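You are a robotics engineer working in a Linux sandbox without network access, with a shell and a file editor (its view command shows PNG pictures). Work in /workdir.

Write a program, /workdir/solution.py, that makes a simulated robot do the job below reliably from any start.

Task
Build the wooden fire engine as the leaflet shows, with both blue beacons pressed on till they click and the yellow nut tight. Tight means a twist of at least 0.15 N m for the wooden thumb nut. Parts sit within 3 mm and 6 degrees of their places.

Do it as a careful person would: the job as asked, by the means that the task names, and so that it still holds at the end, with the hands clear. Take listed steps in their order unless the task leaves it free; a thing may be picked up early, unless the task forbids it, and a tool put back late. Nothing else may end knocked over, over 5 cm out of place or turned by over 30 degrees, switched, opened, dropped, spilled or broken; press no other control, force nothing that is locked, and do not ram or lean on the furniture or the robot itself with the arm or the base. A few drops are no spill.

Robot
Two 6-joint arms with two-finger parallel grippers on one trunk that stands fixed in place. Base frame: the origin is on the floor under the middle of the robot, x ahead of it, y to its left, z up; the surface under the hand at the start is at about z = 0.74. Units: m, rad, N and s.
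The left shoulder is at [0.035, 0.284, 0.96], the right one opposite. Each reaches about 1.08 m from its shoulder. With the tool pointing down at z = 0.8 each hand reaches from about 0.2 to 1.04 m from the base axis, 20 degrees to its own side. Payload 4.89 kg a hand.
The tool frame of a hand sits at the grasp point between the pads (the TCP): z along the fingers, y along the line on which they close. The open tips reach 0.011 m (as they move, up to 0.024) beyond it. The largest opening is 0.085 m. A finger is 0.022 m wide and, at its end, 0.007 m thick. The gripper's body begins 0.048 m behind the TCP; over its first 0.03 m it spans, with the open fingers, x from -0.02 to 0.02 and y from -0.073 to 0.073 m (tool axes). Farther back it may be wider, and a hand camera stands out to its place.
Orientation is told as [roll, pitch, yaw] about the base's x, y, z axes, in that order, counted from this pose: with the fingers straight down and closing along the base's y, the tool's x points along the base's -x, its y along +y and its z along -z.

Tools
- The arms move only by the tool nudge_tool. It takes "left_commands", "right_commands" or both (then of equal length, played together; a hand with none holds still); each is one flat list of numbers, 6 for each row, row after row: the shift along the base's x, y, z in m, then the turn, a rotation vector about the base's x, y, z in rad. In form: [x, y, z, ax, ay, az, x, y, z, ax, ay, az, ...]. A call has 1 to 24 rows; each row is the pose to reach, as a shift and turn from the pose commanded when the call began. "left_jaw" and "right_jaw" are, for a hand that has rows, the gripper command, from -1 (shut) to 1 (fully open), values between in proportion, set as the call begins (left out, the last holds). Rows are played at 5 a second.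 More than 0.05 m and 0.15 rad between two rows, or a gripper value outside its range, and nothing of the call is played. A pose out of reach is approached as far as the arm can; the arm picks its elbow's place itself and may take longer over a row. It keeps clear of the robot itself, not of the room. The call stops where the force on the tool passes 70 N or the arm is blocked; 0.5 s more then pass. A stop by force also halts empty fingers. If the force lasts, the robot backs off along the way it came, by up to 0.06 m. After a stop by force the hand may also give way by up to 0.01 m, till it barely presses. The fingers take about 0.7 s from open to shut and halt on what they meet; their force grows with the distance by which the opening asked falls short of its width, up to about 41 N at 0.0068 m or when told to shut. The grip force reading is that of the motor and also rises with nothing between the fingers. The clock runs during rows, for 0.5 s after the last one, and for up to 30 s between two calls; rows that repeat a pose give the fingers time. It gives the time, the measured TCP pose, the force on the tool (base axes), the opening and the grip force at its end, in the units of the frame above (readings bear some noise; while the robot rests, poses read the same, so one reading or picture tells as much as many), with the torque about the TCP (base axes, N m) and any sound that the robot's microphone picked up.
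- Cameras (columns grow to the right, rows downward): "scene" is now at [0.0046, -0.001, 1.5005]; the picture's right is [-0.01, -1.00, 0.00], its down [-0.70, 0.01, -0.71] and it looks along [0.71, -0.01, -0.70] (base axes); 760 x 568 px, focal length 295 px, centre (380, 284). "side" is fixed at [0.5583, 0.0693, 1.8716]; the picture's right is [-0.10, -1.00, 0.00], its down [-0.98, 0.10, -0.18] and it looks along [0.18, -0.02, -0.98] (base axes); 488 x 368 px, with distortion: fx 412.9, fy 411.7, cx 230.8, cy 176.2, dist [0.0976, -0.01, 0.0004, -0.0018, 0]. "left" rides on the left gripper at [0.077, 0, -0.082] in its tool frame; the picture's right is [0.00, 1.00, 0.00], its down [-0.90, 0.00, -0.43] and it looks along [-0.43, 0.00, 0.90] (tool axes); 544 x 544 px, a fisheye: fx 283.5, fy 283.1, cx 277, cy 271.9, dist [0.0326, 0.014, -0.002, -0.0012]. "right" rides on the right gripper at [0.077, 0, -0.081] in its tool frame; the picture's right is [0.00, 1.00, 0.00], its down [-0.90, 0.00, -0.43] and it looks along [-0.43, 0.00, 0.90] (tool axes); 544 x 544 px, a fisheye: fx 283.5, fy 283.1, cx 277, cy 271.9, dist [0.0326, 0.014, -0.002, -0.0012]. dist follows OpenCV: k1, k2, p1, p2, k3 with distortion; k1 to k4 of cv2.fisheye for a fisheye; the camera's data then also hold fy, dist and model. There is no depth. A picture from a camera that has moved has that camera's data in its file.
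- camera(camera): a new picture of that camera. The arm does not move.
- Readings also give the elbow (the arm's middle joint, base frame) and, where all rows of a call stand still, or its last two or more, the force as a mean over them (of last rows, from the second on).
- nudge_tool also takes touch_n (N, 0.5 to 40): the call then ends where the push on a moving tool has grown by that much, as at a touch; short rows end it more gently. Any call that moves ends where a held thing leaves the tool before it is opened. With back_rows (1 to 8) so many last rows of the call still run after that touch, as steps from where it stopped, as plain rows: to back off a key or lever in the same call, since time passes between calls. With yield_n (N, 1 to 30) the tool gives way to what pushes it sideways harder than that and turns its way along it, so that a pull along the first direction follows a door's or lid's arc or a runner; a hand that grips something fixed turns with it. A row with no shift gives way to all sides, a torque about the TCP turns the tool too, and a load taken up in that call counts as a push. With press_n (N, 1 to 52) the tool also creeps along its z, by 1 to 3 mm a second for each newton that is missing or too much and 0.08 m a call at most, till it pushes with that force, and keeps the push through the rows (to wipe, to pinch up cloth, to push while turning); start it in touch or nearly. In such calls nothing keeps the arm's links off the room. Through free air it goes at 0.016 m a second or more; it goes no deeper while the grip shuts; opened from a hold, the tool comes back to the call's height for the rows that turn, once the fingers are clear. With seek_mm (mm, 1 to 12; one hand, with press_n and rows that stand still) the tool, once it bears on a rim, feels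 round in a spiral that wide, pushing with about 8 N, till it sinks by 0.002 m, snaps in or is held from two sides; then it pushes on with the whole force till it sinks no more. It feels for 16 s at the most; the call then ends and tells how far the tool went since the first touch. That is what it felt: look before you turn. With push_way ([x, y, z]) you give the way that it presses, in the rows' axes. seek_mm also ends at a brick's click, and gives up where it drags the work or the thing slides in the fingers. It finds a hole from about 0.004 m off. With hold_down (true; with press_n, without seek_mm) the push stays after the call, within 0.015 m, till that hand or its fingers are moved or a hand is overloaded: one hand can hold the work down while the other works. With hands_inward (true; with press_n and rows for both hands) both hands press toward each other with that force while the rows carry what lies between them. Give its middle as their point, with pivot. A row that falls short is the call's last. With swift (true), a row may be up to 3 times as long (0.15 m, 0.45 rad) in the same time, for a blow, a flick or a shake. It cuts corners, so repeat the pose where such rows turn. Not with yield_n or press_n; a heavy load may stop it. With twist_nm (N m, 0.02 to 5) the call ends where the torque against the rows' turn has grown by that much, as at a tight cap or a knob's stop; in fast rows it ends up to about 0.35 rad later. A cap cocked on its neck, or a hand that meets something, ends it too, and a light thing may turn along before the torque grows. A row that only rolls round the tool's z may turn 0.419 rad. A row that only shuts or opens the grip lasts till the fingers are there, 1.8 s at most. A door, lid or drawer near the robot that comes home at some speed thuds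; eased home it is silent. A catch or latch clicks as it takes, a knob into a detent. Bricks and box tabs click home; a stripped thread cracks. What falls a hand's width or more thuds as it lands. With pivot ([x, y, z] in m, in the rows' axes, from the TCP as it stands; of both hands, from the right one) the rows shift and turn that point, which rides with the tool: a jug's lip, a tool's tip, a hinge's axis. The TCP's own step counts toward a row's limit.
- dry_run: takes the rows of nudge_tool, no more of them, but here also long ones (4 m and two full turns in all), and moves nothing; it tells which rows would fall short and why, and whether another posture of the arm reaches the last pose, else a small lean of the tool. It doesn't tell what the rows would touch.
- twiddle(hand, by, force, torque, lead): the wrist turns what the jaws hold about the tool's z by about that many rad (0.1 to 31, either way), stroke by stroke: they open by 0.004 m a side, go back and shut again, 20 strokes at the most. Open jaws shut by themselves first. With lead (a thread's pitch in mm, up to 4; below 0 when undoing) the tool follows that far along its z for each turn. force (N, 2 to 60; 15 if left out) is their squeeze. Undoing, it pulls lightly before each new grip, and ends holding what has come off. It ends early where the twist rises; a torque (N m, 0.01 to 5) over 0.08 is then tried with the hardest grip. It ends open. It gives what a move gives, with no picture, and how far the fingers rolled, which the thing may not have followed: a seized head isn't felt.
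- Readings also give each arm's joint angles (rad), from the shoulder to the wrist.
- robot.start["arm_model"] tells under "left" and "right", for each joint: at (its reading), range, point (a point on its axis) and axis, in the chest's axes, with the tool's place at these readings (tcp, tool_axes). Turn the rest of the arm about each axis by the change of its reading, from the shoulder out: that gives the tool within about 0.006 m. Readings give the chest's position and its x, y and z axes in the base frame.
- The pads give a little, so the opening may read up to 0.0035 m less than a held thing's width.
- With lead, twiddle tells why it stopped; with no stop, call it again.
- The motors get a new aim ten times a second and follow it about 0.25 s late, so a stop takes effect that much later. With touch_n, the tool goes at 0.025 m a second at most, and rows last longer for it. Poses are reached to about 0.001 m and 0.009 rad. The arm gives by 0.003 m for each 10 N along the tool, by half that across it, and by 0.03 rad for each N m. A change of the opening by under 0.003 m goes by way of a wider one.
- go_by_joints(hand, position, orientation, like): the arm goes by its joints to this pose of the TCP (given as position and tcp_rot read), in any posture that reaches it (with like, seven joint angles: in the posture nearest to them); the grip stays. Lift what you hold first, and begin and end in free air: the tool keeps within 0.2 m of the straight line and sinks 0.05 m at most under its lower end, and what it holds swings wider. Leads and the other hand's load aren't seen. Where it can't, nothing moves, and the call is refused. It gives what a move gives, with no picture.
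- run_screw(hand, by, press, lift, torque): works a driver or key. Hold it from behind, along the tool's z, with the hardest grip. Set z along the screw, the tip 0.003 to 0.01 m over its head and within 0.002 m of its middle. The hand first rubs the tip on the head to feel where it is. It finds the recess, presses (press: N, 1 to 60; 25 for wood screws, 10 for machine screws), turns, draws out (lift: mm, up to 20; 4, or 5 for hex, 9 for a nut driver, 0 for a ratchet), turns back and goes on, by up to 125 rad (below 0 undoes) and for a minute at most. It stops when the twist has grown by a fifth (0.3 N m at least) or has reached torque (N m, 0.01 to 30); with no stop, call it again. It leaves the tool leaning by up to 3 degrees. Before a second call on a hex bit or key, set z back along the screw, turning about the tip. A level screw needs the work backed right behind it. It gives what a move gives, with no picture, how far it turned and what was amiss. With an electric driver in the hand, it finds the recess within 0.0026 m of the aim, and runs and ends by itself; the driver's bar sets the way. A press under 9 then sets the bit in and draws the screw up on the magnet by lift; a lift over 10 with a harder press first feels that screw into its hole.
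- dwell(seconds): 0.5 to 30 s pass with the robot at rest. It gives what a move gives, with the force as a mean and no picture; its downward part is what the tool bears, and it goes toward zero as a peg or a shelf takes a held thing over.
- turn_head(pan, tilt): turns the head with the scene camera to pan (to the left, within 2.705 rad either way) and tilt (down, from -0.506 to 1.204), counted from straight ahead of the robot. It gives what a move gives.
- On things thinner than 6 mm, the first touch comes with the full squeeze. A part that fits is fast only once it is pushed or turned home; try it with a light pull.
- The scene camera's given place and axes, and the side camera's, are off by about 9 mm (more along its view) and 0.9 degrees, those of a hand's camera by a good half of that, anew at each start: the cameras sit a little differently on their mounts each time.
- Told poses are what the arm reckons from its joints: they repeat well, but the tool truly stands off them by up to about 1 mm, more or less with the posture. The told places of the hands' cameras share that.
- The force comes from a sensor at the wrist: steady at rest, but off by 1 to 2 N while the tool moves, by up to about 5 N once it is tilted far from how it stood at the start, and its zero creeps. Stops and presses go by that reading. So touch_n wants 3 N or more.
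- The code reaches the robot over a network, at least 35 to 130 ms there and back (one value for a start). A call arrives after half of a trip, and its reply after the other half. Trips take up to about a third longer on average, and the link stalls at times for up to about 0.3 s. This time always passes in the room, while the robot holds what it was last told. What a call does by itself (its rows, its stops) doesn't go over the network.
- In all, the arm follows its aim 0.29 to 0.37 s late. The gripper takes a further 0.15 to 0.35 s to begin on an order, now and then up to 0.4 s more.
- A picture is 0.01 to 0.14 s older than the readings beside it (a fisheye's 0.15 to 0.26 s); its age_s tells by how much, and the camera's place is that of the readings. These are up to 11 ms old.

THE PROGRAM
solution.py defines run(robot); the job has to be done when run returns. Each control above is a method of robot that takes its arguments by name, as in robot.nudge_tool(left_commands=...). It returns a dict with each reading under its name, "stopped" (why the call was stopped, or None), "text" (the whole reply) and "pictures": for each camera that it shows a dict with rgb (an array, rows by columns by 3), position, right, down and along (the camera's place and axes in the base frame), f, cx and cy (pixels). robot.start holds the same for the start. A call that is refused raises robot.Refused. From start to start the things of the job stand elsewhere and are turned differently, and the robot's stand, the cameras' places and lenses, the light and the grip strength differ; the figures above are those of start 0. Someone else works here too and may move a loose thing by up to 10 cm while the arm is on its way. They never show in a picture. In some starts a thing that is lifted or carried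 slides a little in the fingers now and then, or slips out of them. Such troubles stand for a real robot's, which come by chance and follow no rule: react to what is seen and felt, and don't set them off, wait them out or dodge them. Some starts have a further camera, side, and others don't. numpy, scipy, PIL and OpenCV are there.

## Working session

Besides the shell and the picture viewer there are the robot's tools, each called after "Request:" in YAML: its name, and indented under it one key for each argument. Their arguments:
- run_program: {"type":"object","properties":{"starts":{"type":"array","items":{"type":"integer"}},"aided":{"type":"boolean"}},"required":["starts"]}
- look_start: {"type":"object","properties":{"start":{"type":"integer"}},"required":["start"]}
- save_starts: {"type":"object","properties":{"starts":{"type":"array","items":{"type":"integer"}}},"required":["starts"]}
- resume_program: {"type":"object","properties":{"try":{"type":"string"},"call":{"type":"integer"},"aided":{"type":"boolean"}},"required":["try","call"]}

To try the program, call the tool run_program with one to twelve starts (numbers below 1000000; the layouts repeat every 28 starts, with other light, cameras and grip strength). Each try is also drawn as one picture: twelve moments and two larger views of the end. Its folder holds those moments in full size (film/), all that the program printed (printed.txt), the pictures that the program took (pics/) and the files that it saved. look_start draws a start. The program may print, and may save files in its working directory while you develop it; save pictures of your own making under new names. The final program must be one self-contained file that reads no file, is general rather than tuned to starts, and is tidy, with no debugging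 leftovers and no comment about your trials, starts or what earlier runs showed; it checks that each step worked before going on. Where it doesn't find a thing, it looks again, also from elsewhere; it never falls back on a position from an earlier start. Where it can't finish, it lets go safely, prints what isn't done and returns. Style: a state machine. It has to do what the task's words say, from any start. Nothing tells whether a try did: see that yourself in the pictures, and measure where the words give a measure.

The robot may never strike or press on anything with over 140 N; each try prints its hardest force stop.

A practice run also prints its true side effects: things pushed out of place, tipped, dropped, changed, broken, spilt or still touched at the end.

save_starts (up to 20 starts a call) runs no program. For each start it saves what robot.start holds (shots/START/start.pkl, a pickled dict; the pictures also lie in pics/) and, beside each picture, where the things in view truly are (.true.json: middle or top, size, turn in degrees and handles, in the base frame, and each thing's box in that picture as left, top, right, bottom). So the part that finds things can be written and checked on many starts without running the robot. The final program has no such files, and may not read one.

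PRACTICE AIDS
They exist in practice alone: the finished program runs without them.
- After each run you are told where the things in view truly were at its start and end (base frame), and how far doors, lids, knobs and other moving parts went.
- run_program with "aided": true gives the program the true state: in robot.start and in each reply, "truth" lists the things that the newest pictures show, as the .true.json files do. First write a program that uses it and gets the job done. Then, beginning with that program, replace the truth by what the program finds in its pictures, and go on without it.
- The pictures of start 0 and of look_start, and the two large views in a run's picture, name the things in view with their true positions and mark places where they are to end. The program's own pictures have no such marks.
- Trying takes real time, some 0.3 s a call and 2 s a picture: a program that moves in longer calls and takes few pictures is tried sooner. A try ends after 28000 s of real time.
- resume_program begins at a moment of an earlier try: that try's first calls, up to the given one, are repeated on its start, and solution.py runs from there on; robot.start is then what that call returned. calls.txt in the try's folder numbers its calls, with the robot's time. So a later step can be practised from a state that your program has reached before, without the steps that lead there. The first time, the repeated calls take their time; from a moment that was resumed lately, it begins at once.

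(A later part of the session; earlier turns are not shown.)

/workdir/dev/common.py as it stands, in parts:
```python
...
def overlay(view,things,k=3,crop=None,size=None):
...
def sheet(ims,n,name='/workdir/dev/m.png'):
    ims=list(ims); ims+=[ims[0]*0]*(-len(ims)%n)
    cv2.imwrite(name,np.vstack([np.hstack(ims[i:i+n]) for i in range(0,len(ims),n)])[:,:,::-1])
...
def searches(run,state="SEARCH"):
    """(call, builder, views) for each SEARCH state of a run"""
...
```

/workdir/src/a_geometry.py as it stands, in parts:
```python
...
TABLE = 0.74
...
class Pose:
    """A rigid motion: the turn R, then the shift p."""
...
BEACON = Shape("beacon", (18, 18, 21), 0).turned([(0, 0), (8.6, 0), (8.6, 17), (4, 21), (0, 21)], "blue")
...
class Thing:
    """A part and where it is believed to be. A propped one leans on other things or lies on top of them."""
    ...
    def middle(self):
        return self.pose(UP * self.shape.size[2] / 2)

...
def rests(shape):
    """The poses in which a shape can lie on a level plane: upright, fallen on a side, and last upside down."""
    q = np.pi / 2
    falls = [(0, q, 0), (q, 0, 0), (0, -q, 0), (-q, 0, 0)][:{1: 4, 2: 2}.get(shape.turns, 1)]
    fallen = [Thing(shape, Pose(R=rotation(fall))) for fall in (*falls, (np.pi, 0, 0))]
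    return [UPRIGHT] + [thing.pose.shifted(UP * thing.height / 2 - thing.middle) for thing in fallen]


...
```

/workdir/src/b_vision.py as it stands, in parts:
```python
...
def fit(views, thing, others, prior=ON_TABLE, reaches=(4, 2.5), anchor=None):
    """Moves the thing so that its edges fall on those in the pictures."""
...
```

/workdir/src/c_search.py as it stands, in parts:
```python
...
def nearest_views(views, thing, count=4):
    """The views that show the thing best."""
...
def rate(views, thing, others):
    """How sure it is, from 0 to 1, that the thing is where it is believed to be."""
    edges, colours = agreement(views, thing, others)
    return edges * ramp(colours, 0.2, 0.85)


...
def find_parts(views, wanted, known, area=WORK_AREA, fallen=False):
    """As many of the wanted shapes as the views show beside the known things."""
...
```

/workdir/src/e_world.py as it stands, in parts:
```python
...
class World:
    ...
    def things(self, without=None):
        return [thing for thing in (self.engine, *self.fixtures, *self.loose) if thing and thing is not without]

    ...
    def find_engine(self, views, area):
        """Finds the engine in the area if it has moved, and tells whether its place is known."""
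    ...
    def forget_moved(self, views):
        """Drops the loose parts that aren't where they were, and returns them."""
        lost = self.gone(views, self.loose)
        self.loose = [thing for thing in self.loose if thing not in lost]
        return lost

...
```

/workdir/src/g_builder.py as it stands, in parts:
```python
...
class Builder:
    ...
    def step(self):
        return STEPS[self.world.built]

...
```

```bash
cd /workdir; cat lg; cat dev/common.py; cat dev/drop.py; ./lg 043_start258 6 | head -90 | cut -c1-200
```

```text
#!/bin/bash
# lg RUN STEP : compact log of one step
awk -v s=$2 '/^== /{on=($4==s)} on' /workdir/runs/$1*/log.txt | sed -E 's/ T \[[^]]*\]//; s/stopped in row ([0-9]+) \((left|right) hand\): the force on the tool changed.{0,20}/TOUCH\1/; s/ cpu [0-9]+//; s/ +/ /g; s/\[ /[/g; s/,//g'
import glob,pickle,time,os,sys
os.chdir("/workdir")
for f in sorted(glob.glob('/workdir/src/[a-y]_*.py')): exec(compile(open(f).read(),f,'exec'))
np.set_printoptions(precision=2,suppress=True,linewidth=200)
NAMES={'fire engine chassis':CHASSIS,'cab block':CAB,'cab wall':WALL,'cab roof':ROOF,'firefighter figure':FIGURE,'water tank block':TANK,'locker block':LOCKER,'deck board':DECK,'ladder rest':REST,'turntable ring':RING,'toy ladder':LADDER,'hose reel':REEL,'blue beacon':BEACON,'wooden thumb nut':NUT}
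def truth(T):
    out=[]
    for t in T:
        s=NAMES[t['name']]; P=Pose([*t['centre'][:2],TABLE],spin(np.radians(t['yaw'])))
        if s is CHASSIS: P=P@Pose([0.0035,0,0])
        out.append(Thing(s,P))
    return out
def load(f):
    S=pickle.load(open(f,'rb')); T=S[0]['truth'] if '004' not in f else S[-1]['truth']
    m={h:Pose() for h in HANDS}; V=[]
    for s in S:
        if s['tag']=='leaf': continue
        h=s['cam']; L=s['last']
        tool=Pose(L[h+'_position'],Rotation.from_euler('xyz',L[h+'_tcp_rot']).as_matrix()@np.diag([-1.,1,-1]))
        p=s['pic']
        if not m[h].p.any(): m[h]=tool.inverse()@Pose(p['position'],rotation(rotvec(np.c_[p['right'],p['down'],p['along']])))
        v=View(s['pic'],h,tool,L[h+'_width'],m); v.tag=s['tag']; V.append(v)
    return V,truth(T)
def overlay(view,things,k=3,crop=None,size=None):
    im=cv2.resize(view.rgb,None,fx=k,fy=k,interpolation=cv2.INTER_CUBIC)
    for t in things:
        tr=view.trace(t,view.blockers([o for o in things if o is not t],0.0005))
        for u in tr.pixels: cv2.circle(im,tuple(np.round(((u+.5)*k-.5)*16).astype(int).tolist()),16,(0,255,0),-1,cv2.LINE_AA,4)
    if crop is not None:
        u=(view.project(crop[0])+.5)*k; r=int(crop[1]*283/np.linalg.norm(crop[0]-view.camera.p)*k)
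        im=cv2.getRectSubPix(im,(2*r,2*r),(float(u[0]),float(u[1])))
    return cv2.resize(im,(size,size),interpolation=cv2.INTER_AREA) if size else im
def sheet(ims,n,name='/workdir/dev/m.png'):
    ims=list(ims); ims+=[ims[0]*0]*(-len(ims)%n)
    cv2.imwrite(name,np.vstack([np.hstack(ims[i:i+n]) for i in range(0,len(ims),n)])[:,:,::-1])
def loadcal():
    for f,(m,sl,ps) in pickle.load(open('/workdir/dev/cal.pkl','rb')).items():
        V,T=load(f)
        for h in HANDS: V[0].mounts[h]=Pose(*m[h])
        for v,s in zip(V,sl): v.slack=Pose(*s)
        for t,s in zip(T,ps): t.pose=Pose(*s)
        yield f,V,T
def layout(s):
    import json
    T={}
    for c in ['scene','side','left','right']:
        try: d=json.load(open(f'/workdir/shots/{s}/pics/000_{c}.true.json'))
        except: continue
        for t in d['things']: T[(t['name'],tuple(t['centre']))]=t
    T=truth(T.values()); ch=[t for t in T if t.shape is CHASSIS][0]
    loose=[t for t in T if t is not ch]
    x=max([1.02]+[t.pose.p[0]+t.shape.size[:2].max()/2+.005 for t in loose if abs(t.pose.p[1]-ch.pose.p[1])<.23])
    return ch,loose,[Thing(LEAFLET,Pose([x,ch.pose.p[1],TABLE]))]
def lean_of(g): return int(round(np.degrees(np.arcsin(g.tool.R[2,0]))))
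exec(open('/workdir/dev/harness.py').read())
def kept(pat):
    for f in sorted(glob.glob('/workdir/runs/'+pat+'*.pkl')):
        v,t,o=undump(f); v.rgb=cv2.imdecode(v.rgb,1); yield f[14:],v,t,o
def searches(run,state="SEARCH"):
    """(call, builder, views) for each SEARCH state of a run"""
    import re,json
    from PIL import Image
    d='/workdir/runs/'+run; n=0; last={}; cur=None
    calls=re.findall(r'#(\d+) camera',open(d+'/log.txt').read())
    files=sorted((f for f in glob.glob(d+'/pics/*.png') if '/000_' not in f),key=lambda f:int(f.split('/')[-1].split('_')[0]))
    F=dict(zip(map(int,calls),files[-len(calls):]))
    for l in open(d+'/log.txt'):
        if l.startswith('=='):
            if cur and cur[2]: yield cur
            cur=(n,undump(d+'/at/%d.pkl'%n),[]) if state in l and os.path.exists(d+'/at/%d.pkl'%n) else None
        m=re.match(r'#(\d+) camera (\w+)',l)
        if m:
            n=int(m[1]); h=m[2]
            if cur and h in HANDS:
                p=json.load(open(F[n][:-3]+'json')); p['rgb']=np.array(Image.open(F[n]).convert('RGB'))
                cur[2].append(View(p,h,*last[h],cur[1].rig.mounts))
            continue
        m=re.match(r'#(\d+) [\d.]+ ([lr]) rows\d+ (?:\{.*?\})? ?(\[.*?\]) (\[.*?\]).* w ([-\d.]+)',l)
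        if m:
            n=int(m[1]); last['left' if m[2]=='l' else 'right']=(Pose(eval(m[3]),Rotation.from_euler('xyz',eval(m[4])).as_matrix()@DOWN),float(m[5]))


# ---- practice only: lets go of the load at random moments, to exercise the recovery
_travel = Builder.travel
DROPS = Counter(); RNG = np.random.default_rng()
def travel(self, pose, **options):
    if self.held and self.resume in (State.CARRY,) and DROPS[self.world.built] < 1 and RNG.random() < P_DROP[self.world.built >= 6]:
        way = route(self.hand, self.tool, pose, self.body, self.world.space(self.load), True)
        if way and len(way) > 5:
            DROPS[self.world.built] += 1
            k = int(RNG.integers(1, len(way) + 1))
            self.rig.play(self.hand, way[:k])
            at = (self.tool @ self.held).p
            self.rig.play(self.hand, (way[k:] + way[-1:] * 3)[:3], width=self.job.grasp.width + 0.004)
            self.rig.play(self.hand, [self.tool] * 8, width=0)
            T = SPY.camera(camera='scene').get('truth') or []
            c = sorted([x for x in T if TRUE.get(x['name']) is self.load.shape], key=lambda x: np.linalg.norm(x['centre'] - at))
            E = self.world.engine.pose.inverse()
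            print('DROP', self.load.shape.name, (E(at) * 1000).astype(int), '->', [((E(np.array(x['centre'])) * 1000).astype(int).tolist(), x['tilt']) for x in c], '#%d' % SPY.n)
            raise PartLost
    return _travel(self, pose, **options)
Builder.travel = travel
P_DROP = 0.08, 0.55
== CHOOSE step 6
JOB beacon right spot cost 3.6 lean/cant [20. -0.] tool [-19.91 15.03 10.5 ] twist 0 open 0.037 slide [-4. 0. 0.] goal [0.67 -0.05 0.75]
SETBACK the beacon has to be moved on the table first
== APPROACH step 6
#280 710.3 r rows13 {'right_jaw': -0.129} [0.7958 -0.0119 0.8123] [0.0 0.341 2.965] M [0.53 1.11 -0.52] w 0.0368 0.1 
#281 camera right
 track engine after 5 steps [0.79 0.74] [-0.2 -0.49 0.58 0.35 0.5 -1.27]
 track ladder [0.78 0.73] [0.14 -0.08 -0.05 0.06 -0.01 0.3 ]
 track beacon [0.32 0.41] [-0.31 -0.12 -0.06 -0.01 0. -38.37]
SETBACK the beacon isn't where it was
== SEARCH step 6
#282 715.8 r rows22 [0.7895 -0.0006 0.9322] [0.035 0.209 1.243] F [-0.7 0.9 0.4] w 0.0368 0.1 
#283 721.0 r rows22 [0.7841 0.0093 0.9326] [0.164 0.161 -0.471] F [0.3 0.8 -0.5] w 0.0368 0.1 
#284 725.5 r rows19 [0.7783 0.0211 0.9294] [0.237 0.047 -2.37] M [0.44 1.45 -0.09] w 0.0368 0.1 
#285 camera right
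#286 730.3 r rows19 [0.7759 0.021 0.9299] [0.009 -0.199 -0.793] M [0.15 0.88 0.17] w 0.0368 0.1 
#287 camera right
#288 734.6 r rows17 [0.7756 -0.0492 0.93] [-0.003 -0.206 0.785] M [0.33 1.39 -0.35] w 0.0368 0.1 
#289 camera right
#290 738.9 r rows17 [0.8453 -0.048 0.9301] [-0.005 -0.197 2.363] M [-1.12 0.3 -0.2] w 0.0368 0.1 
#291 camera right
 track firefighter [0.85 0.8 ] [-0.26 0.43 -0.08 -0.02 0.05 -0.01]
 track ladder [0.87 0.82] [-0.24 1.18 -0.33 0.22 -0.09 -0.63]
 track ladder rest [0.79 0.74] [-0.71 0.25 0.34 0.01 -0.01 0.56]
 track beacon [0.66 0.61] [-0.14 0.34 -0.05 -0.01 0. -26.65]
 track engine after 5 steps [0.82 0.77] [-0.33 0.5 -0.4 0.21 0.64 -1.38]
missing [] [('engine after 5 steps' array([865.08 -121.88 740.07]) -90 0) ('leaflet' array([1042.02 -139.  740. ]) 0 0) ('carton' array([1190.02 348.  740. ]) 178 0) ('deck board' array([928.3  -539.4
== CHOOSE step 6
JOB beacon right spot cost 4.1 lean/cant [-10. -0.] tool [-19.16 12.39 10.5 ] twist 0 open 0.037 slide [-4. 0. 0.] goal [0.71 -0.03 0.75]
SETBACK the beacon has to be moved on the table first
== APPROACH step 6
#292 753.3 r rows22 {'right_jaw': -0.129} [0.7987 -0.0107 0.9146] [0.005 -0.176 -0.206] F [-0.5 0.8 -0.1] w 0.0368 0.0 
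#293 755.6 r rows8 {'right_jaw': -0.129} [0.7989 -0.0106 0.8114] [-0.004 -0.174 -0.204] M [-0.08 1.22 0.26] w 0.0368 0.0 
#294 camera right
 track beacon [0.41 0.55] [1.13 0.19 0.02 0. -0. -13.6 ]
== GRASP step 6
#295 757.4 r rows3 [0.7987 -0.0137 0.8012] [0.005 -0.174 -0.206] M [-0.32 1.39 0.3] w 0.0368 0.1 
#296 760.9 r rows14 {'touch_n': 4} [0.7986 -0.0135 0.7679] [-0.002 -0.174 -0.211] M [-0.07 0.48 -0.27] w 0.0368 0.0 
#297 762.7 r rows5 [0.7984 -0.0147 0.768] [-0.002 -0.174 -0.211] M [0.59 0.53 -0.28] w 0.0368 0.1 
#298 764.8 r rows5 {'right_jaw': -1.0} [0.7984 -0.0147 0.768] [-0.002 -0.174 -0.211] M [0.23 0.61 -0.3] w 0.0208 25.2 
#299 765.8 r rows1 [0.7954 -0.0138 0.768] [-0.002 -0.175 -0.202] F [0.4 1.0 -0.2] w 0.0208 24.9 
#300 768.0 r rows7 [0.7952 -0.0138 0.7931] [0.007 -0.175 -0.213] M [0.07 1.24 -0.47] w 0.0208 24.5 
 weight 0.2
== SET_DOWN step 6
#301 773.3 r rows22 [0.7466 -0.0329 0.8131] [-0.002 -0.178 1.435] F [-0.4 0.8 -0.7] w 0.0208 24.8 
#302 777.7 r rows18 [0.7112 -0.0467 0.7985] [0.0 -0.171 2.623] M [-0.5 0.97 -0.27] w 0.0208 24.5 
#303 779.5 r rows5 {'touch_n': 5} [0.7113 -0.0466 0.776] [0.001 -0.173 2.615] F [0.2 1.1 0.0] w 0.0208 24.6 
#304 781.8 r rows8 {'touch_n': 3} [0.7116 -0.0469 0.7678] [0.001 -0.173 2.615] F [-0.8 0.4 0.7] w 0.0208 23.7 TOUCH8
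#305 783.8 r rows4 {'right_jaw': -0.318} [0.7115 -0.0469 0.7678] [0.001 -0.173 2.615] M [-0.61 0.26 0.32] w 0.0293 0.1 
#306 785.1 r rows3 [0.7116 -0.0468 0.8025] [0.001 -0.171 2.615] F [0.1 0.4 -0.5] w 0.0293 0.0 
== CHOOSE step 6
JOB beacon left spot cost 1.5 lean/cant [-29.92 4. ] tool [-20.72 1.19 21.92] twist 0 open 0.034 slide [0. 0. 0.] goal [0.7 -0.04 0.74]
SETBACK the beacon has to be moved on the table first
== APPROACH step 6
#307 793.9 r rows22 [0.5386 -0.418 1.0522] [0.002 -0.035 0.477] F [-0.4 0.8 -0.6] w 0.0293 0.1 
#308 796.3 r rows7 [0.4995 -0.4999 1.0802] [0.0 0.0 -0.005] M [-0.39 1.09 -0.1] w 0.0293 0.1 
#309 802.5 l rows22 {'left_jaw': -0.2} [0.6966 -0.0508 0.8475] [0.079 -0.525 1.002] F [0.0 -2.2 -1.2] w 0.0341 0.1 
#310 804.1 l rows4 {'left_jaw': -0.2} [0.6951 -0.0511 0.8123] [0.078 -0.525 1.011] M [0.29 -1.24 -0.89] w 0.0341 0.2 
#311 camera left
 track engine after 5 steps [0.84 0.79] [2. 0.76 0.29 -0.54 -1.05 3.62]
 track beacon [0.79 0.74] [-0.98 -2.61 0.05 -0. 0. -3.3 ]
== GRASP step 6
#312 805.7 l rows3 [0.6955 -0.0528 0.8026] [0.085 -0.513 0.998] M [0.57 -1.58 -0.55] w 0.0341 0.0 
#313 809.1 l rows13 {'touch_n': 4} [0.6941 -0.0534 0.7694] [0.079 -0.525 1.002] M [-0.41 -1.06 -0.13] w 0.0341 0.1 
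#314 810.8 l rows5 [0.695 -0.0537 0.7695] [0.079 -0.525 1.002] M [-0.48 -1.15 0.27] w 0.0341 0.0 
#315 813.0 l rows5 {'left_jaw': -1.0} [0.695 -0.0537 0.7695] [0.079 -0.525 1.002] M [-0.49 -1.18 0.39] w 0.0179 24.5 
#316 815.1 l rows7 [0.6949 -0.0537 0.7942] [0.079 -0.525 1.002] M [-0.25 -0.83 -1.56] w 0.0175 25.5 
 weight 1.8
== SET_DOWN step 6
#317 820.5 l rows22 [0.7109 -0.0228 0.815] [-0.01 1.049 0.967] F [0.2 -0.6 0.5] w 0.0175 25.0 
#318 821.9 l rows3 [0.7111 -0.0224 0.7947] [0.008 1.042 0.983] M [0.22 -0.08 0.85] w 0.0175 25.6 
#319 823.6 l rows5 {'touch_n': 5} [0.711 -0.0224 0.7689] [-0.007 1.047 0.968] F [-0.2 -0.1 1.3] w 0.0175 24.9 
#320 825.4 l rows7 {'touch_n': 3} [0.7112 -0.0225 0.7661] [-0.007 1.047 0.968] F [0.2 -0.5 1.8] w 0.0175 25.0 TOUCH5
#321 827.3 l rows4 {'left_jaw': -0.388} [0.7112 -0.0225 0.7661] [-0.007 1.047 0.968] M [0.21 -0.26 1.15] w 0.026 0.0 
#322 828.6 l rows3 [0.7111 -0.0227 0.8004] [-0.007 1.047 0.968] F [0.0 0.3 0.6] w 0.026 0.0 
== CHOOSE step 6
JOB beacon left seat cost 0.3 lean/cant [10. 0.] tool [0. 2.43 28.27] twist 0 open 0.034 slide [0. 0. 0.] goal [0.85 -0.03 0.85]
== APPROACH step 6
#323 835.3 l rows22 {'left_jaw': -0.2} [0.709 -0.027 0.9412] [-0.12 0.457 -0.154] F [-0.6 0.2 -0.6] w 0.0341 0.0 
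#324 840.4 l rows22 {'left_jaw': -0.2} [0.7008 -0.0334 0.9399] [-0.004 0.462 -1.775] F [-0.3 -0.6 -1.3] w 0.0341 0.0 
#325 845.6 l rows22 {'left_jaw': -0.2} [0.6984 -0.0401 0.8135] [0.003 0.175 3.136] M [0.3 -0.84 0.35] w 0.0341 0.0 
#326 camera left
 track engine after 5 steps [0.83 0.78] [-1.12 -0.41 -0.3 -0.33 -0.05 -2.55]
 track ladder [0.79 0.74] [0.39 -0.08 0.48 -0.24 0.04 -1.12]
 track beacon [0.66 0.61] [-2.1 0.2 0.08 -0.01 -0.04 0. ]
== GRASP step 6
#327 847.2 l rows3 [0.6949 -0.0392 0.8049] [0.004 0.175 -3.138] M [0.71 -0.39 0.14] w 0.0341 0.1 
#328 851.0 l rows15 {'touch_n': 4} [0.6949 -0.039 0.7679] [-0.005 0.176 3.135] M [0.83 -1.04 0.67] w 0.0341 0.0 
#329 852.8 l rows5 [0.6947 -0.0399 0.7682] [0.003 0.173 3.137] M [0.36 -0.76 0.29] w 0.0341 0.0 
#330 854.9 l rows5 {'left_jaw': -1.0} [0.6955 -0.0402 0.7681] [0.003 0.173 3.137] M [0.11 -0.8 0.28] w 0.0175 24.8 
```

```bash
cd /workdir; cat dev/harness.py; cat dev/stop.py; cat dev/ed.py; cat src/b_vision.py
```

```text
# ---- development harness
import pickle, time, os, sys
np.set_printoptions(precision=2, suppress=True, linewidth=200)
SHAPES = {s.name: s for s in (*(st.shape for st in STEPS), CHASSIS, LEAFLET, CARTON)}
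SPY = None
Thing.propped = False
Thing.__setstate__ = lambda s, d: s.__dict__.update({'failed': [], **d})
Grasp.__new__.__defaults__ = (None, None)


class Spy:
    """Counts and logs the calls."""
    def __init__(self, robot, n=0):
        self.r, self.n, self.start, self.Refused, self.truth = robot, n, robot.start, robot.Refused, robot.start.get('truth')
        self.f = open('log.txt', 'w'); self.pics = 0
        global SPY; SPY = self
    def __getattr__(self, name):
        def call(**kw):
            r = getattr(self.r, name)(**kw); self.n += 1
            if r.get('truth'): self.truth = r['truth']
            if name == 'camera':
                self.pics += 1; log('#%d camera %s' % (self.n, kw['camera'])); return r
            hs = [h for h in HANDS if h + '_commands' in kw or kw.get('hand') == h] or HANDS
            extra = {k: v for k, v in r.items() if not k.startswith(('left', 'right', 'chest', 'head', 'stopped')) and k not in ('text', 'clock', 'truth', 'pictures', 'stopped')}
            for h in hs:
                log('#%d %.1f %s rows%d' % (self.n, r['clock'], h[0], len(kw.get(h + '_commands', [])) // 6), {k: (round(v, 3) if isinstance(v, float) else v) for k, v in kw.items() if 'commands' not in k} or '',
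                    r[h + '_position'], r[h + '_tcp_rot'], 'M' if h + '_mean force' in r else 'F', r.get(h + '_mean force', r[h + '_contact_force']), 'T', r[h + '_ft_torque'], 'w', r[h + '_width'], r[h + '_gripper_force'], (r['stopped'] or '')[:75], extra or '')
            return r
        return call


def log(*a):
    if SPY: print(*a, file=SPY.f, flush=True)
    elif os.environ.get('V'): print(*a)


class Pk(pickle.Pickler):
    def persistent_id(self, o):
        if isinstance(o, Shape): return ('s', o.name)
        if isinstance(o, Spy): return ('r', '')
        if isinstance(o, State): return ('e', o.name)
        if isinstance(o, type) and globals().get(o.__name__) is o and o.__module__ == Pose.__module__: return ('c', o.__name__)


class Up(pickle.Unpickler):
    def persistent_load(self, k):
        if k[0] == 'e': return State[k[1]]
        return (SHAPES.get(k[1]) or engine_shape(int(k[1].split()[2]))) if k[0] == 's' else globals().get('SPY') if k[0] == 'r' else globals()[k[1]]


def dump(o, f):
    with open(f, 'wb') as g: Pk(g).dump(o)


def undump(f):
    return Up(open(f, 'rb')).load()


def keep(view, tag, thing, others):
    import copy
    v = copy.copy(view); v.rgb = cv2.imencode('.png', view.rgb)[1]
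    os.makedirs('views', exist_ok=True)
    dump((v, thing, others), 'views/%03d_%s_%s.pkl' % (SPY.n, tag, thing.shape.name.split()[-1]))



TRUE = {'fire engine chassis':CHASSIS,'cab block':CAB,'cab wall':WALL,'cab roof':ROOF,'firefighter figure':FIGURE,'water tank block':TANK,'locker block':LOCKER,'deck board':DECK,'ladder rest':REST,'turntable ring':RING,'toy ladder':LADDER,'hose reel':REEL,'blue beacon':BEACON,'wooden thumb nut':NUT}
BRIEF = []


def trace_state(b, state):
    log('==', state.name, 'step', b.world.built + 1, 'cpu %.0f' % time.process_time())
    os.makedirs('at', exist_ok=True)
    b.resume, st = state, b.rig.state
    b.rig.state = {k: v for k, v in st.items() if k != 'pictures'}
    dump(b, 'at/%d.pkl' % SPY.n); b.rig.state = st


def report_survey(b):
    log('missing', [s.name for s in b.world.missing(b.load)], [(t.shape.name, t.pose.p * 1000, round(np.degrees(t.pose.yaw)), round(np.degrees(t.pose.tilt))) for t in b.world.things()])
    BRIEF.extend('propped:%s/%d' % (t.shape.name, np.degrees(t.pose.tilt)) for t in b.world.loose if t.propped)
    if len(b.world.fixtures) < 2: BRIEF.append('fixtures%s' % [t.shape.name for t in b.world.fixtures])
    if b.world.missing(b.load): BRIEF.append('missing%s' % [s.name for s in b.world.missing(b.load)])


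def report_job(b):
    j = b.job
    log('JOB', j.thing.shape.name, j.hand, 'seat' if b.seating else 'spot', 'cost %.1f' % j.cost, 'lean/cant', np.degrees(np.arcsin((j.source @ j.grasp.tool).R[2, :2])), 'tool', j.grasp.tool.p * 1000, 'twist %.0f' % np.degrees(np.linalg.norm(j.grasp.tool.step_to(j.grasp.start)[3:])), 'open %.3f' % j.opening, 'slide', j.slide * 1000, 'goal', j.goal.p)
    if not b.seating: BRIEF.append('>' + j.thing.shape.name.split()[-1])


def report_hand(b, before):
    if not SPY.truth: return
    t = Thing(b.load.shape, b.tool @ b.held)
    c = [x for x in SPY.truth if TRUE.get(x['name']) is t.shape and np.linalg.norm(x['centre'] - t.middle) < .03]
    for x in c[:1]:
        e = (x['centre'] - t.middle) * 1000; e0 = (x['centre'] - Thing(t.shape, b.tool @ before).middle) * 1000
        log('  truly', e0.round(1), '->', e.round(1), 'tilt', x['tilt'], '%.1f' % np.degrees(t.pose.tilt))
        if max(np.abs(e0).max(), np.abs(e).max()) > 2 or x['tilt'] > 1: BRIEF.append('slid%s%s/%d' % (e0.round().astype(int), e.round().astype(int), x['tilt']))


def report_lower(b):
    BRIEF.append('%d:%.0f' % (b.world.built + 1, b.height() * 1000))


def report_check(b, views):
    w = b.world; t = Thing(b.step.shape, w.engine.pose @ b.step.seat)
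    keep(views[0], 'built', t, w.things())
    if SPY.truth: log([(x['name'], x['centre'], x['yaw'], x['tilt'], x['foot_top_z']) for x in SPY.truth if np.linalg.norm(x['centre'] - t.middle) < .012 or 'chassis' in x['name']])


def verdict(T):
    cab, deck = [[np.array(x['centre']) for x in T if x['name'] == n] for n in ('cab block', 'hose reel')]
    ch = [x for x in T if 'chassis' in x['name']][0]
    P = Pose([*ch['centre'][:2], TABLE], spin(np.radians(ch['yaw']))) @ Pose([.0035, 0, 0]); worst = []
    for st in STEPS:
        m = Thing(st.shape, P @ st.seat).middle
        c = min([(np.linalg.norm(x['centre'] - m) * 1000, x['tilt'], abs(np.degrees(wrap(np.radians(x['yaw'] - ch['yaw']), 2 * np.pi / st.shape.turns))) if st.shape.turns in (1, 2) else 0) for x in T if TRUE.get(x['name']) is st.shape], default=(-1, 0, 0))
        worst.append(c)
    BRIEF.append('VERDICT mm,tilt,yaw %s unseen %d' % (np.max(worst, 0).round(1), sum(c[0] < 0 for c in worst)))


def resumed(robot, run, n):
    Spy(robot, n); b = undump('/workdir/runs/%s/at/%d.pkl' % (run, n)); b.rig.state = robot.start
    for k, v in dict(turned=0.0, tight=False).items(): b.world.__dict__.setdefault(k, b.__dict__.get(k, v))
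    b.rig.__dict__.setdefault('clicks', len(b.world.beacons()))
    return b


def run(robot):
    b = resumed(robot, *RESUME) if RESUME else Builder(Spy(robot))
    try:
        b.run()
        if SPY.truth: verdict(SPY.camera(camera='scene')['truth'])
    finally: print(' '.join(BRIEF), 'cpu %.0f' % time.process_time())


RESUME = None


# ---- practice only: ends once the resumed step is done
_choose = Builder.choose
def choose(self):
    if self.world.built > FIRST[0]: return None
    return _choose(self)
Builder.choose = choose
FIRST = []
_resumed = resumed
def resumed(*a):
    b = _resumed(*a); FIRST.append(b.world.built); return b
import glob
def path(k): return glob.glob('/workdir/src/%s_*.py'%k)[0] if len(k)==1 else '/workdir/'+k
def sub(k,a,b):
    s=open(path(k)).read(); assert s.count(a)==1,(k,a,s.count(a)); open(path(k),'w').write(s.replace(a,b))
def span(k,a,b,new):
    """replace from the start of a up to (not including) b"""
    s=open(path(k)).read(); assert s.count(a)==1,(k,a,s.count(a)); i=s.index(a); j=s.index(b,i+1) if b else len(s); open(path(k),'w').write(s[:i]+new+s[j:])
# --------------------------------------------------------------------------------------------------- vision

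Trace = namedtuple("Trace", "points pixels normals gain features")


class View:
    """A picture of a hand camera. mounts holds, for each hand, the camera's pose in the tool frame."""

    def __init__(self, picture, hand, tool, width, mounts):
        self.hand, self.tool, self.mounts = hand, tool, mounts
        self.focal = np.array([picture["f"], picture["fy"]])
        self.centre = np.array([picture["cx"], picture["cy"]])
        self.dist = picture["dist"]
        self.rgb = np.ascontiguousarray(picture["rgb"])
        solids = gripper_solids(width)
        self.fingers = solids.some(solids.centre[:, 2] > -0.1).at(tool)
        self.slack = Pose()

    @property
    def camera(self):
        return self.tool @ self.mounts[self.hand] @ self.slack

    def project(self, points):
        camera = self.camera
        q = (points - camera.p) @ camera.R
        r = np.hypot(q[..., 0], q[..., 1]) + 1e-12
        angle = np.minimum(np.arctan2(r, q[..., 2]), 1.5)
        a2, k = angle * angle, self.dist
        scale = angle * (1 + a2 * (k[0] + a2 * (k[1] + a2 * (k[2] + a2 * k[3])))) / r
        return q[..., :2] * scale[..., None] * self.focal + self.centre

    def covers(self, pixels, border=6):
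        rows, columns = self.rgb.shape[:2]
        u, v = pixels[..., 0], pixels[..., 1]
        in_lens = np.linalg.norm((pixels - self.centre) / self.focal, axis=-1) < 1.08
        return in_lens & (u > border) & (v > border) & (u < columns - border) & (v < rows - border)

    def blockers(self, things, margin=1.5 * MM):
        return Solids.join([self.fingers, solids_of(things)]).grown(margin)

    def trace(self, thing, blockers):
        """The thing's visible edge points; gain tells the pixels along the normal for each metre of shift."""
        eye = self.camera.p
        points, tangents, features = thing.shape.outline(thing.pose.inverse()(eye))
        points, tangents = thing.pose(points), tangents @ thing.pose.R.T
        keep = self.covers(self.project(points)) & (np.abs((unit(eye - points) * tangents).sum(1)) < 0.97)
        keep[keep] = ~blockers.hide(points[keep], eye)
        points, tangents, features = points[keep], tangents[keep], features[keep]
        pixels, flow = self.flow(points)
        along = unit(np.einsum("nk,nkp->np", tangents, flow))
        normals = np.c_[-along[:, 1], along[:, 0]]
        return Trace(points, pixels, normals, np.einsum("nkp,np->nk", flow, normals), features)

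    def flow(self, points):
        """The points' pixels, and how these move with the points."""
        pixels = self.project(points)
        return pixels, (self.project(points[:, None] + 1e-5 * np.eye(3)) - pixels[:, None]) / 1e-5

    def edge_peaks(self, trace, reach):
        """The picture's edges along each normal of a trace: their offsets (pixels) and their merits (0 to 1)."""
        steps = np.arange(-reach - 1, reach + 1.01, 0.5)
        tangents = np.c_[trace.normals[:, 1], -trace.normals[:, 0]]
        line = trace.pixels[:, None] + steps[:, None] * trace.normals[:, None]
        left, middle, right = (sample(smoothed(self), line + s * tangents[:, None], cv2.INTER_CUBIC)
                               for s in (-1.2, 0, 1.2))
        mean = (left + middle + right) / 3
        slope = np.linalg.norm(mean[:, 2:] - mean[:, :-2], axis=2)
        before, here, after = slope[:, :-2], slope[:, 1:-1], slope[:, 2:]
        sideways = np.linalg.norm(right - left, axis=2)[:, 2:-2] / 2.4
        floor = 3.0 + 0.025 * mean[:, 2:-2].mean(2)
        merit = here ** 2 / (here ** 2 + 4 * sideways ** 2 + floor ** 2)
        merit *= (here > before) & (here >= after) & (merit > 0.15)
        merit *= np.sqrt(here / (cv2.dilate(here, np.ones((1, 13), np.uint8)) + 1e-6))
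        offset = steps[2:-2] + np.clip(0.25 * (after - before) / np.maximum(2 * here - before - after, 1e-6), -0.3, 0.3)
        best = np.argsort(-merit, axis=1)[:, :4]
        return np.take_along_axis(offset, best, 1), np.take_along_axis(merit, best, 1)


def sample(image, pixels, how=cv2.INTER_LINEAR):
    """The image's values at pixels given as (row, column, 2)."""
    return cv2.remap(image, np.ascontiguousarray(pixels, np.float32), None, how, borderMode=cv2.BORDER_REPLICATE)


@functools.lru_cache(maxsize=4)
def smoothed(view):
    return cv2.GaussianBlur(view.rgb.astype(np.float32), (0, 0), 0.7)


def edge_field(image, blur):
    """Two channels that tell the way (as a doubled angle) and the clearness of the edge at each pixel."""
    gx, gy = (cv2.Sobel(image, cv2.CV_32F, k, 1 - k, scale=0.125) for k in (1, 0))
    total = np.ones((1, 3), np.float32)
    xx, yy, xy = (cv2.GaussianBlur(cv2.transform(m, total), (0, 0), 0.7) for m in (gx * gx, gy * gy, gx * gy))
    energy = xx + yy
    norm = np.maximum(energy, cv2.GaussianBlur(energy, (0, 0), 1.5)) + (2.0 + 0.007 * cv2.transform(image, total)) ** 2
    return cv2.GaussianBlur(cv2.merge([(xx - yy) / norm, 2 * xy / norm]), (0, 0), blur)


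@functools.lru_cache(maxsize=4)
def view_edges(view):
    return edge_field(smoothed(view), 1.0)


def doubled(normals):
    return np.c_[normals[:, 0] ** 2 - normals[:, 1] ** 2, 2 * normals[:, 0] * normals[:, 1]]


def slide(views, thing, others, span, step, turns=np.radians([-4, -2, 0, 2, 4])):
    """The score and the pose of the thing's best fit on a grid of level shifts and turns."""
    grid = np.arange(-round(span / step), round(span / step) + 1) * step
    shifts = np.array(list(itertools.product(grid, grid, [0])))
    sources = [(view, view.blockers(others), view_edges(view)) for view in views]
    best = (-1.0, thing.pose)
    for turn in turns:
        trial = Thing(thing.shape, thing.pose.swung(turn, thing.middle))
        score, count = np.zeros(len(shifts)), 20
        for view, blocker, edges in sources:
            trace = view.trace(trial, blocker)
            if len(trace.points):
                some = slice(None, None, 1 + len(trace.points) // 150)
                field = sample(edges, view.project(trace.points[some] + shifts[:, None]))
                score += (field * doubled(trace.normals[some])).sum((1, 2))
                count += field.shape[1]
        if score.max() / count > best[0]:
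            best = (score.max() / count, trial.pose.shifted(shifts[score.argmax()]))
    return best


def crowding(trace):
    """A low weight for the edge points that have another edge so close by that the two blur into one."""
    weight = np.ones(len(trace.points))
    i, j = cKDTree(trace.pixels).query_pairs(5.0, output_type="ndarray").T
    gap = np.abs(((trace.pixels[i] - trace.pixels[j]) * trace.normals[i]).sum(1))
    close = ((trace.features[i] != trace.features[j]) & (gap > 0.4) & (gap < 3.0)
             & (np.abs((trace.normals[i] * trace.normals[j]).sum(1)) > 0.9))
    weight[i[close]] = weight[j[close]] = 0.15
    return weight


def lever(trace, origin):
    """How the edge points move along their normals when their body shifts, or turns about the origin."""
    return np.c_[trace.gain, np.cross(trace.points - origin, trace.gain)]


def match(offsets, merits, expected, blur):
    """For each edge point, where its edge lies in the picture and how sure that is."""
    weights = merits * np.exp(-0.5 * ((offsets - expected[:, None]) / blur) ** 2)
    total = weights.sum(1)
    return (weights * offsets).sum(1) / (total + 1e-9), total / (total + 0.25)


def stiffness(shift_mm, turn_deg, axes=np.eye(3)):
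    """A prior on a pose, from its spreads along and about the given axes."""
    both = np.kron(np.eye(2), axes)
    spread = np.r_[np.ones(3) * shift_mm * MM, np.radians(np.ones(3) * turn_deg)]
    return both @ np.diag(spread ** -2.0) @ both.T


ON_TABLE = stiffness((20, 20, 0.2), (0.04, 0.04, 5))
ANYHOW = stiffness(4, 6)


def fit(views, thing, others, prior=ON_TABLE, reaches=(4, 2.5), anchor=None):
    """Moves the thing so that its edges fall on those in the pictures."""
    anchor = anchor or thing.pose
    blockers = [view.blockers(others) for view in views]
    for reach in reaches:
        rows = []
        for view, blocker in zip(views, blockers):
            trace = view.trace(thing, blocker)
            if len(trace.points) > 3:
                rows.append((lever(trace, thing.pose.p), *view.edge_peaks(trace, reach), crowding(trace)))
        if not rows:
            return
        J, offsets, merits, trust = (np.concatenate(column) for column in zip(*rows))
        step, pull = np.zeros(6), prior @ thing.pose.step_to(anchor)
        for blur in np.geomspace(reach / 2, 0.6, 6):
            target, weight = match(offsets, merits, J @ step, blur)
            weighted = J.T * weight * trust
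            step = np.linalg.solve(weighted @ J + prior, weighted @ target + pull)
        thing.pose = thing.pose.nudged(step)


def adjust(views, things, reaches):
    """Fits the things, the cameras' mounts and the arm's small error at each picture all together."""
    mounts = views[0].mounts
    keys = [*HANDS, *views, *things]
    slots = {key: np.arange(6) + 6 * k for k, key in enumerate(keys)}
    told, anchors = dict(mounts), [thing.pose for thing in things]
    for reach in reaches:
        priors = [(stiffness(6, 1), (told[hand].inverse() @ mounts[hand]).step_to(Pose())) for hand in HANDS]
        priors += [(stiffness(0.25, 0.04), view.slack.step_to(Pose())) for view in views]
        priors += [(ON_TABLE, thing.pose.step_to(anchor)) for thing, anchor in zip(things, anchors)]
        rows = []
        for view, thing in itertools.product(views, things):
            if np.linalg.norm(thing.pose.p - view.camera.p) > 0.5:
                continue
            trace = view.trace(thing, view.blockers([t for t in things if t is not thing], 2.5 * MM))
            if len(trace.points) > 10:
                seen = -lever(trace, view.camera.p) @ np.kron(np.eye(2), view.camera.R)
                rows.append((np.r_[slots[view.hand], slots[view], slots[thing]],
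                             np.c_[seen, seen, lever(trace, thing.pose.p)], *view.edge_peaks(trace, reach),
                             crowding(trace)))
        step = np.zeros(6 * len(keys))
        for blur in np.geomspace(reach / 2, 0.6, 5):
            A = block_diag(*(prior for prior, _ in priors))
            b = np.concatenate([prior @ way for prior, way in priors])
            for slot, J, offsets, merits, trust in rows:
                target, weight = match(offsets, merits, J @ step[slot], blur)
                weighted = J.T * weight * trust
                A[np.ix_(slot, slot)] += weighted @ J
                b[slot] += weighted @ target
            step = np.linalg.solve(A, b)
        for hand in HANDS:
            mounts[hand] = mounts[hand] @ Pose().nudged(step[slots[hand]])
        for view in views:
            view.slack = view.slack @ Pose().nudged(step[slots[view]])
        for thing in things:
            thing.pose = thing.pose.nudged(step[slots[thing]])


def calibrate(views, chassis):
    """Finds the cameras' mounts from where each picture shows the roughly known chassis."""
    mounts = views[0].mounts
    rows = []
    for view in views:
        if len(view.trace(chassis, view.blockers([])).points) < 200:
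            continue
        score, pose = slide([view], chassis, [], 0.024, 0.002)
        seen = Thing(chassis.shape, pose)
        fit([view], seen, [], stiffness(6, (0.7, 0.7, 3)), (6, 4, 2.5))
        trace = view.trace(seen, view.blockers([]))
        if score > 0.2 and len(trace.points) > 100:
            J = np.zeros((len(trace.points), 18))
            k = 6 * HANDS.index(view.hand)
            J[:, k:k + 6] = -lever(trace, view.camera.p) @ np.kron(np.eye(2), view.camera.R)
            J[:, 12:] = lever(trace, seen.pose.p)
            rows.append((J, J[:, 12:] @ chassis.pose.step_to(seen.pose)))
    weights, step = np.ones(len(rows)), np.zeros(18)
    for _ in range(12 if rows else 0):
        A = block_diag(stiffness(3, 0.3), stiffness(3, 0.3), 30 * ON_TABLE)
        step = np.linalg.solve(A + sum(w * J.T @ J for w, (J, _) in zip(weights, rows)),
                               sum(w * J.T @ d for w, (J, d) in zip(weights, rows)))
        weights = np.array([1 / (1 + np.mean((J @ step - d) ** 2)) for J, d in rows])
    for k, hand in enumerate(HANDS):
        mounts[hand] = mounts[hand] @ Pose().nudged(step[6 * k:6 * k + 6])
    chassis.pose = chassis.pose.nudged(step[12:] * (1, 1, 0, 0, 0, 1))
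    adjust(views, [chassis], (4, 2.5))
```

```bash
cd /workdir; for s in 258 264 256 263 262; do echo "--- $s"; grep -v '^step.*moved on the table' runs/043_start$s/printed.txt | cut -c1-170 | uniq -c | tail -14; done; grep -n "^JOB\|^== SEARCH\|SETBACK\|stray\|suspect" runs/043_start258/log.txt | sed -n 1,60p | cut -c1-170
```

```text
--- 258
      1 step 6: the beacon isn't where it was
      2 step 6: the beacon can't get to its seat as it is held
      1 step 6: the beacon won't go on
      1 DROP beacon [ -81 -150   49] -> [([-82, -138, 9], 180), ([-90, 15, 121], 0)] #476
      1 step 6: the beacon slipped out of the fingers
      1 step 6: the beacon won't go on
      1 step 6: the beacon can't get to its seat as it is held
      1 step 6: the beacon won't go on
      1 step 6: the beacon can't get to its seat as it is held
      3 step 6: the beacon won't go on
      1 step 6: the beacon can't get to its seat as it is held
      3 step 6: the beacon won't go on
      1 Not in place: beacon, water tank, locker, deck board, ladder rest, turntable ring, ladder, nut, hose reel, firefighter
      1 >block 1:0 2:0 3:0 4:-0 5:0 >beacon >beacon >beacon slid[ 2 -1  1][ 2 -1 -2]/180 slid[ 2 -1 -2][ 2 -1 -2]/180 6:12 slid[2 0 0][ 2  0 -2]/179 slid[ 2 -1 -2][ 2 -1 -2]/180 
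--- 264
      1 step 3: the cab wall slipped out of the fingers
      1 DROP cab roof [-207   44   51] -> [([-205, 45, 5], 0)] #311
      1 step 4: the cab roof slipped out of the fingers
      1 DROP beacon [-401 -233   49] -> [([-338, -190, 9], 180), ([-93, 16, 121], 0)] #387
      1 step 6: the beacon slipped out of the fingers
      1 step 6: the beacon won't go on
      2 step 6: the beacon can't get to its seat as it is held
      1 step 6: the beacon won't go on
      5 step 6: the beacon can't get to its seat as it is held
      1 step 6: the beacon won't go on
      6 step 6: the beacon can't get to its seat as it is held
      2 step 6: the beacon won't go on
      1 Not in place: beacon, water tank, locker, deck board, ladder rest, turntable ring, ladder, nut, hose reel, firefighter
      1 1:0 missing['firefighter'] missing['firefighter'] 2:-0 missing['firefighter'] missing['firefighter'] missing['firefighter'] missing['firefighter'] 3:0 slid[ 0  0 -3][ 1  
--- 256
      1 DROP beacon [-253 -155   46] -> [([-268, -143, 8], 90), ([-323, -149, 9], 0)] #178
      1 step 5: the beacon slipped out of the fingers
      1 DROP water tank [ 312 -127   50] -> [([281, -119, 18], 0)] #271
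      1 step 7: the water tank slipped out of the fingers
      1 DROP turntable ring [ 36  -1 134] -> [([35, 4, 88], 0)] #471
      1 step 11: the turntable ring slipped out of the fingers
      1 step 11: the turntable ring isn't on its seat
     16 step 11: no hand gets at the turntable ring
      1 Not in place: turntable ring, ladder, nut, hose reel, firefighter
      1 1:0 2:0 3:0 4:0 5:0 >beacon 6:2 7:0 8:1 9:0 >rest 10:0 >ring missing['turntable ring'] missing['turntable ring'] missing['turntable ring'] missing['turntable ring'] missi
--- 263
      1 DROP cab block [-97 -68 129] -> [([-90, -189, 12], 180)] #75
      1 step 1: the cab block slipped out of the fingers
      1 step 8: the locker isn't where it was
      1 DROP turntable ring [ 14 -26 128] -> [([29, -20, 88], 0)] #486
      1 step 11: the turntable ring slipped out of the fingers
      1 step 11: the turntable ring isn't on its seat
      1 step 11: the turntable ring isn't to be seen
      1 step 11: the turntable ring isn't on its seat
     15 step 11: no hand gets at the turntable ring
      1 Not in place: turntable ring, ladder, nut, hose reel, firefighter
      1 >block slid[ 0  1 -1][ 1  1 -1]/180 slid[ 1  0 -1][ 0  0 -1]/180 1:0 2:-0 3:0 >roof 4:0 5:0 >beacon 6:0 7:0 8:1 9:0 10:-0 missing['turntable ring'] missing['turntable rin
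--- 262
      1 step 14: the hose reel isn't to be seen
      1 step 14: the hose reel isn't on its seat
      1 step 14: the hose reel isn't to be seen
      1 step 14: the hose reel isn't on its seat
      1 step 14: the hose reel isn't to be seen
      1 step 14: the hose reel isn't on its seat
      1 step 14: the hose reel isn't to be seen
      1 step 14: the hose reel isn't on its seat
      1 step 14: the hose reel isn't to be seen
      1 step 14: the hose reel isn't on its seat
      1 step 14: the hose reel isn't to be seen
      1 step 14: the hose reel isn't on its seat
      1 Not in place: hose reel, firefighter
      1 1:6 2:0 >wall >wall >wall slid[  0   0 -10][0 0 0]/178 slid[0 1 0][0 1 0]/179 3:0 4:0 5:0 6:0 slid[ 0  0 -4][-1  0  0]/1 7:0 slid[ 0  0 -4][1 0 0]/1 8:0 9:49 9:48 9:47 9:
50:JOB cab block left spot cost 1.2 lean/cant [35. -0.] tool [-0.   -1.36 32.23] twist 0 open 0.085 slide [0. 0. 0.] goal [ 0.68 -0.36  0.74]
51:SETBACK the cab block has to be moved on the table first
76:JOB cab block right seat cost 2.9 lean/cant [40.  0.] tool [ -0.   -16.82  23.15] twist 0 open 0.085 slide [0. 0. 0.] goal [ 0.86 -0.01  0.78]
142:JOB firefighter right seat cost 1.2 lean/cant [10.01  0.  ] tool [ 0.    1.21 53.94] twist 0 open 0.038 slide [0. 0. 0.] goal [0.87 0.   0.78]
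213:JOB cab wall right seat cost 0.2 lean/cant [10. -0.] tool [-1.28  0.   37.6 ] twist 0 open 0.072 slide [0. 0. 0.] goal [ 0.87 -0.03  0.8 ]
285:JOB cab roof right seat cost 0.1 lean/cant [10.  0.] tool [ 2.01 -0.   23.8 ] twist 0 open 0.072 slide [0. 0. 0.] goal [ 0.86 -0.02  0.84]
304:SETBACK the cab roof slipped out of the fingers
305:== SEARCH step 4 cpu 62
325:JOB cab roof right seat cost 0.1 lean/cant [10. -0.] tool [ 2.01 -0.   23.8 ] twist 0 open 0.072 slide [0. 0. 0.] goal [ 0.87 -0.02  0.84]
390:JOB beacon right seat cost 0.3 lean/cant [10.  0.] tool [ 0.    2.43 28.27] twist 0 open 0.034 slide [0. 0. 0.] goal [ 0.88 -0.03  0.85]
414:SETBACK the beacon slipped out of the fingers
430:SETBACK the beacon isn't on its seat
431:== SEARCH step 5 cpu 68
448:JOB beacon right seat cost 0.3 lean/cant [10.  0.] tool [ 0.    2.43 28.27] twist 0 open 0.034 slide [0. 0. 0.] goal [ 0.88 -0.03  0.85]
506:JOB beacon right spot cost 3.6 lean/cant [20. -0.] tool [-19.91  15.03  10.5 ] twist 0 open 0.037 slide [-4.  0.  0.] goal [ 0.67 -0.05  0.75]
507:SETBACK the beacon has to be moved on the table first
514:SETBACK the beacon isn't where it was
515:== SEARCH step 6 cpu 100
533:JOB beacon right spot cost 4.1 lean/cant [-10.  -0.] tool [-19.16  12.39  10.5 ] twist 0 open 0.037 slide [-4.  0.  0.] goal [ 0.71 -0.03  0.75]
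534:SETBACK the beacon has to be moved on the table first
556:JOB beacon left spot cost 1.5 lean/cant [-29.92   4.  ] tool [-20.72   1.19  21.92] twist 0 open 0.034 slide [0. 0. 0.] goal [ 0.7  -0.04  0.74]
557:SETBACK the beacon has to be moved on the table first
581:JOB beacon left seat cost 0.3 lean/cant [10.  0.] tool [ 0.    2.43 28.27] twist 0 open 0.034 slide [0. 0. 0.] goal [ 0.85 -0.03  0.85]
626:SETBACK the beacon can't get to its seat as it is held
634:JOB beacon left seat cost 0.3 lean/cant [10.  0.] tool [ 0.    2.43 28.27] twist 0 open 0.034 slide [0. 0. 0.] goal [ 0.85 -0.03  0.85]
677:SETBACK the beacon can't get to its seat as it is held
685:JOB beacon left seat cost 0.3 lean/cant [10.  0.] tool [ 0.    2.43 28.27] twist 0 open 0.034 slide [0. 0. 0.] goal [ 0.85 -0.03  0.85]
889:SETBACK the beacon won't go on
897:JOB beacon left seat cost 0.3 lean/cant [10.  0.] tool [ 0.    2.43 28.27] twist 0 open 0.034 slide [0. 0. 0.] goal [ 0.85 -0.03  0.85]
918:SETBACK the beacon slipped out of the fingers
919:== SEARCH step 6 cpu 123
937:JOB beacon right seat cost 0.3 lean/cant [10.  0.] tool [ 0.    2.43 28.27] twist 0 open 0.034 slide [0. 0. 0.] goal [ 0.85 -0.03  0.85]
1131:SETBACK the beacon won't go on
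1139:JOB beacon right seat cost 0.3 lean/cant [10.  0.] tool [ 0.    2.43 28.27] twist 0 open 0.034 slide [0. 0. 0.] goal [ 0.85 -0.03  0.85]
1178:SETBACK the beacon can't get to its seat as it is held
1186:JOB beacon left seat cost 0.3 lean/cant [10.  0.] tool [ 0.    2.43 28.27] twist 0 open 0.034 slide [0. 0. 0.] goal [ 0.85 -0.03  0.85]
1395:SETBACK the beacon won't go on
1403:JOB beacon left seat cost 0.3 lean/cant [10.  0.] tool [ 0.    2.43 28.27] twist 0 open 0.034 slide [0. 0. 0.] goal [ 0.85 -0.03  0.85]
1444:SETBACK the beacon can't get to its seat as it is held
1452:JOB beacon left seat cost 0.3 lean/cant [10.  0.] tool [ 0.    2.43 28.27] twist 0 open 0.034 slide [0. 0. 0.] goal [ 0.85 -0.03  0.85]
1647:SETBACK the beacon won't go on
1655:JOB beacon left seat cost 0.3 lean/cant [10.  0.] tool [ 0.    2.43 28.27] twist 0 open 0.034 slide [0. 0. 0.] goal [ 0.85 -0.03  0.85]
1853:SETBACK the beacon won't go on
1861:JOB beacon left seat cost 0.3 lean/cant [10.  0.] tool [ 0.    2.43 28.27] twist 0 open 0.034 slide [0. 0. 0.] goal [ 0.85 -0.03  0.85]
2067:SETBACK the beacon won't go on
2075:JOB beacon left seat cost 0.3 lean/cant [10.  0.] tool [ 0.    2.43 28.27] twist 0 open 0.034 slide [0. 0. 0.] goal [ 0.85 -0.03  0.85]
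2116:SETBACK the beacon can't get to its seat as it is held
2124:JOB beacon left seat cost 0.3 lean/cant [10.  0.] tool [ 0.    2.43 28.27] twist 0 open 0.034 slide [0. 0. 0.] goal [ 0.85 -0.03  0.85]
2336:SETBACK the beacon won't go on
2344:JOB beacon left seat cost 0.3 lean/cant [10.  0.] tool [ 0.    2.43 28.27] twist 0 open 0.034 slide [0. 0. 0.] goal [ 0.85 -0.03  0.85]
2560:SETBACK the beacon won't go on
2568:JOB beacon right seat cost 0.3 lean/cant [10.  0.] tool [ 0.    2.43 28.27] twist 0 open 0.034 slide [0. 0. 0.] goal [ 0.85 -0.03  0.85]
2772:SETBACK the beacon won't go on
```

```bash
cd /workdir/dev; export OMP_NUM_THREADS=1; cat > t1.py <<'E'
exec(open('/workdir/dev/common.py').read())
ims=[]
for run,calls in (('043_start258',None),('043_start264',None),('043_start256',None)):
    for n,b,V in searches(run):
        if b.step.shape is not BEACON: continue
        w=b.world; place=b.doubts[-1] if b.doubts else None
        if place is None: continue
        area=place[:2]+[[-.22],[.22]]
        w.loose=[t for t in w.loose if t.shape is not BEACON]
        w.forget_moved(V); w.find_engine(V,area)
        known=w.things()
        F=find_parts(V,[BEACON]*2,known,area,True)
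        for f in F:
            near=nearest_views(V,f); out=[]
            for name,pose in (('asis',f.pose),('flip',f.pose@rests(BEACON)[-1]),('up',Pose([*f.middle[:2],TABLE])),('down',Pose([*f.middle[:2],TABLE])@rests(BEACON)[-1])):
                t=Thing(BEACON,pose); fit(near,t,known); out.append('%s %.2f'%(name,rate(near,t,known)))
            print(run,n,f.middle*1000,'tilt %.0f'%np.degrees(f.pose.tilt),out)
            ims+=[overlay(v,[],4,(f.middle,.025),200) for v in near]+[overlay(v,[f],4,(f.middle,.025),200) for v in near[:2]]
sheet(ims,6)
E
python t1.py
```

```text
043_start258 244 [731.22 -81.3  750.57] tilt 0 ['asis 0.86', 'flip 0.60', 'up 0.86', 'down 0.61']
043_start258 244 [810.48 -13.61 749.06] tilt 90 ['asis 0.57', 'flip 0.69', 'up 0.56', 'down 0.50']
043_start258 281 [809.95 -16.67 748.98] tilt 90 ['asis 0.78', 'flip 0.64', 'up 0.59', 'down 0.49']
043_start258 477 [726.05 -40.89 750.69] tilt 0 ['asis 0.56', 'flip 0.87', 'up 0.55', 'down 0.87']
043_start264 388 [676.2  313.88 750.92] tilt 0 ['asis 0.57', 'flip 0.86', 'up 0.52', 'down 0.87']
043_start256 179 [719.36 362.11 750.63] tilt 0 ['asis 0.88', 'flip 0.63', 'up 0.88', 'down 0.65']
043_start256 179 [724.63 306.2  749.05] tilt 90 ['asis 0.87', 'flip 0.62', 'up 0.56', 'down 0.40']
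```

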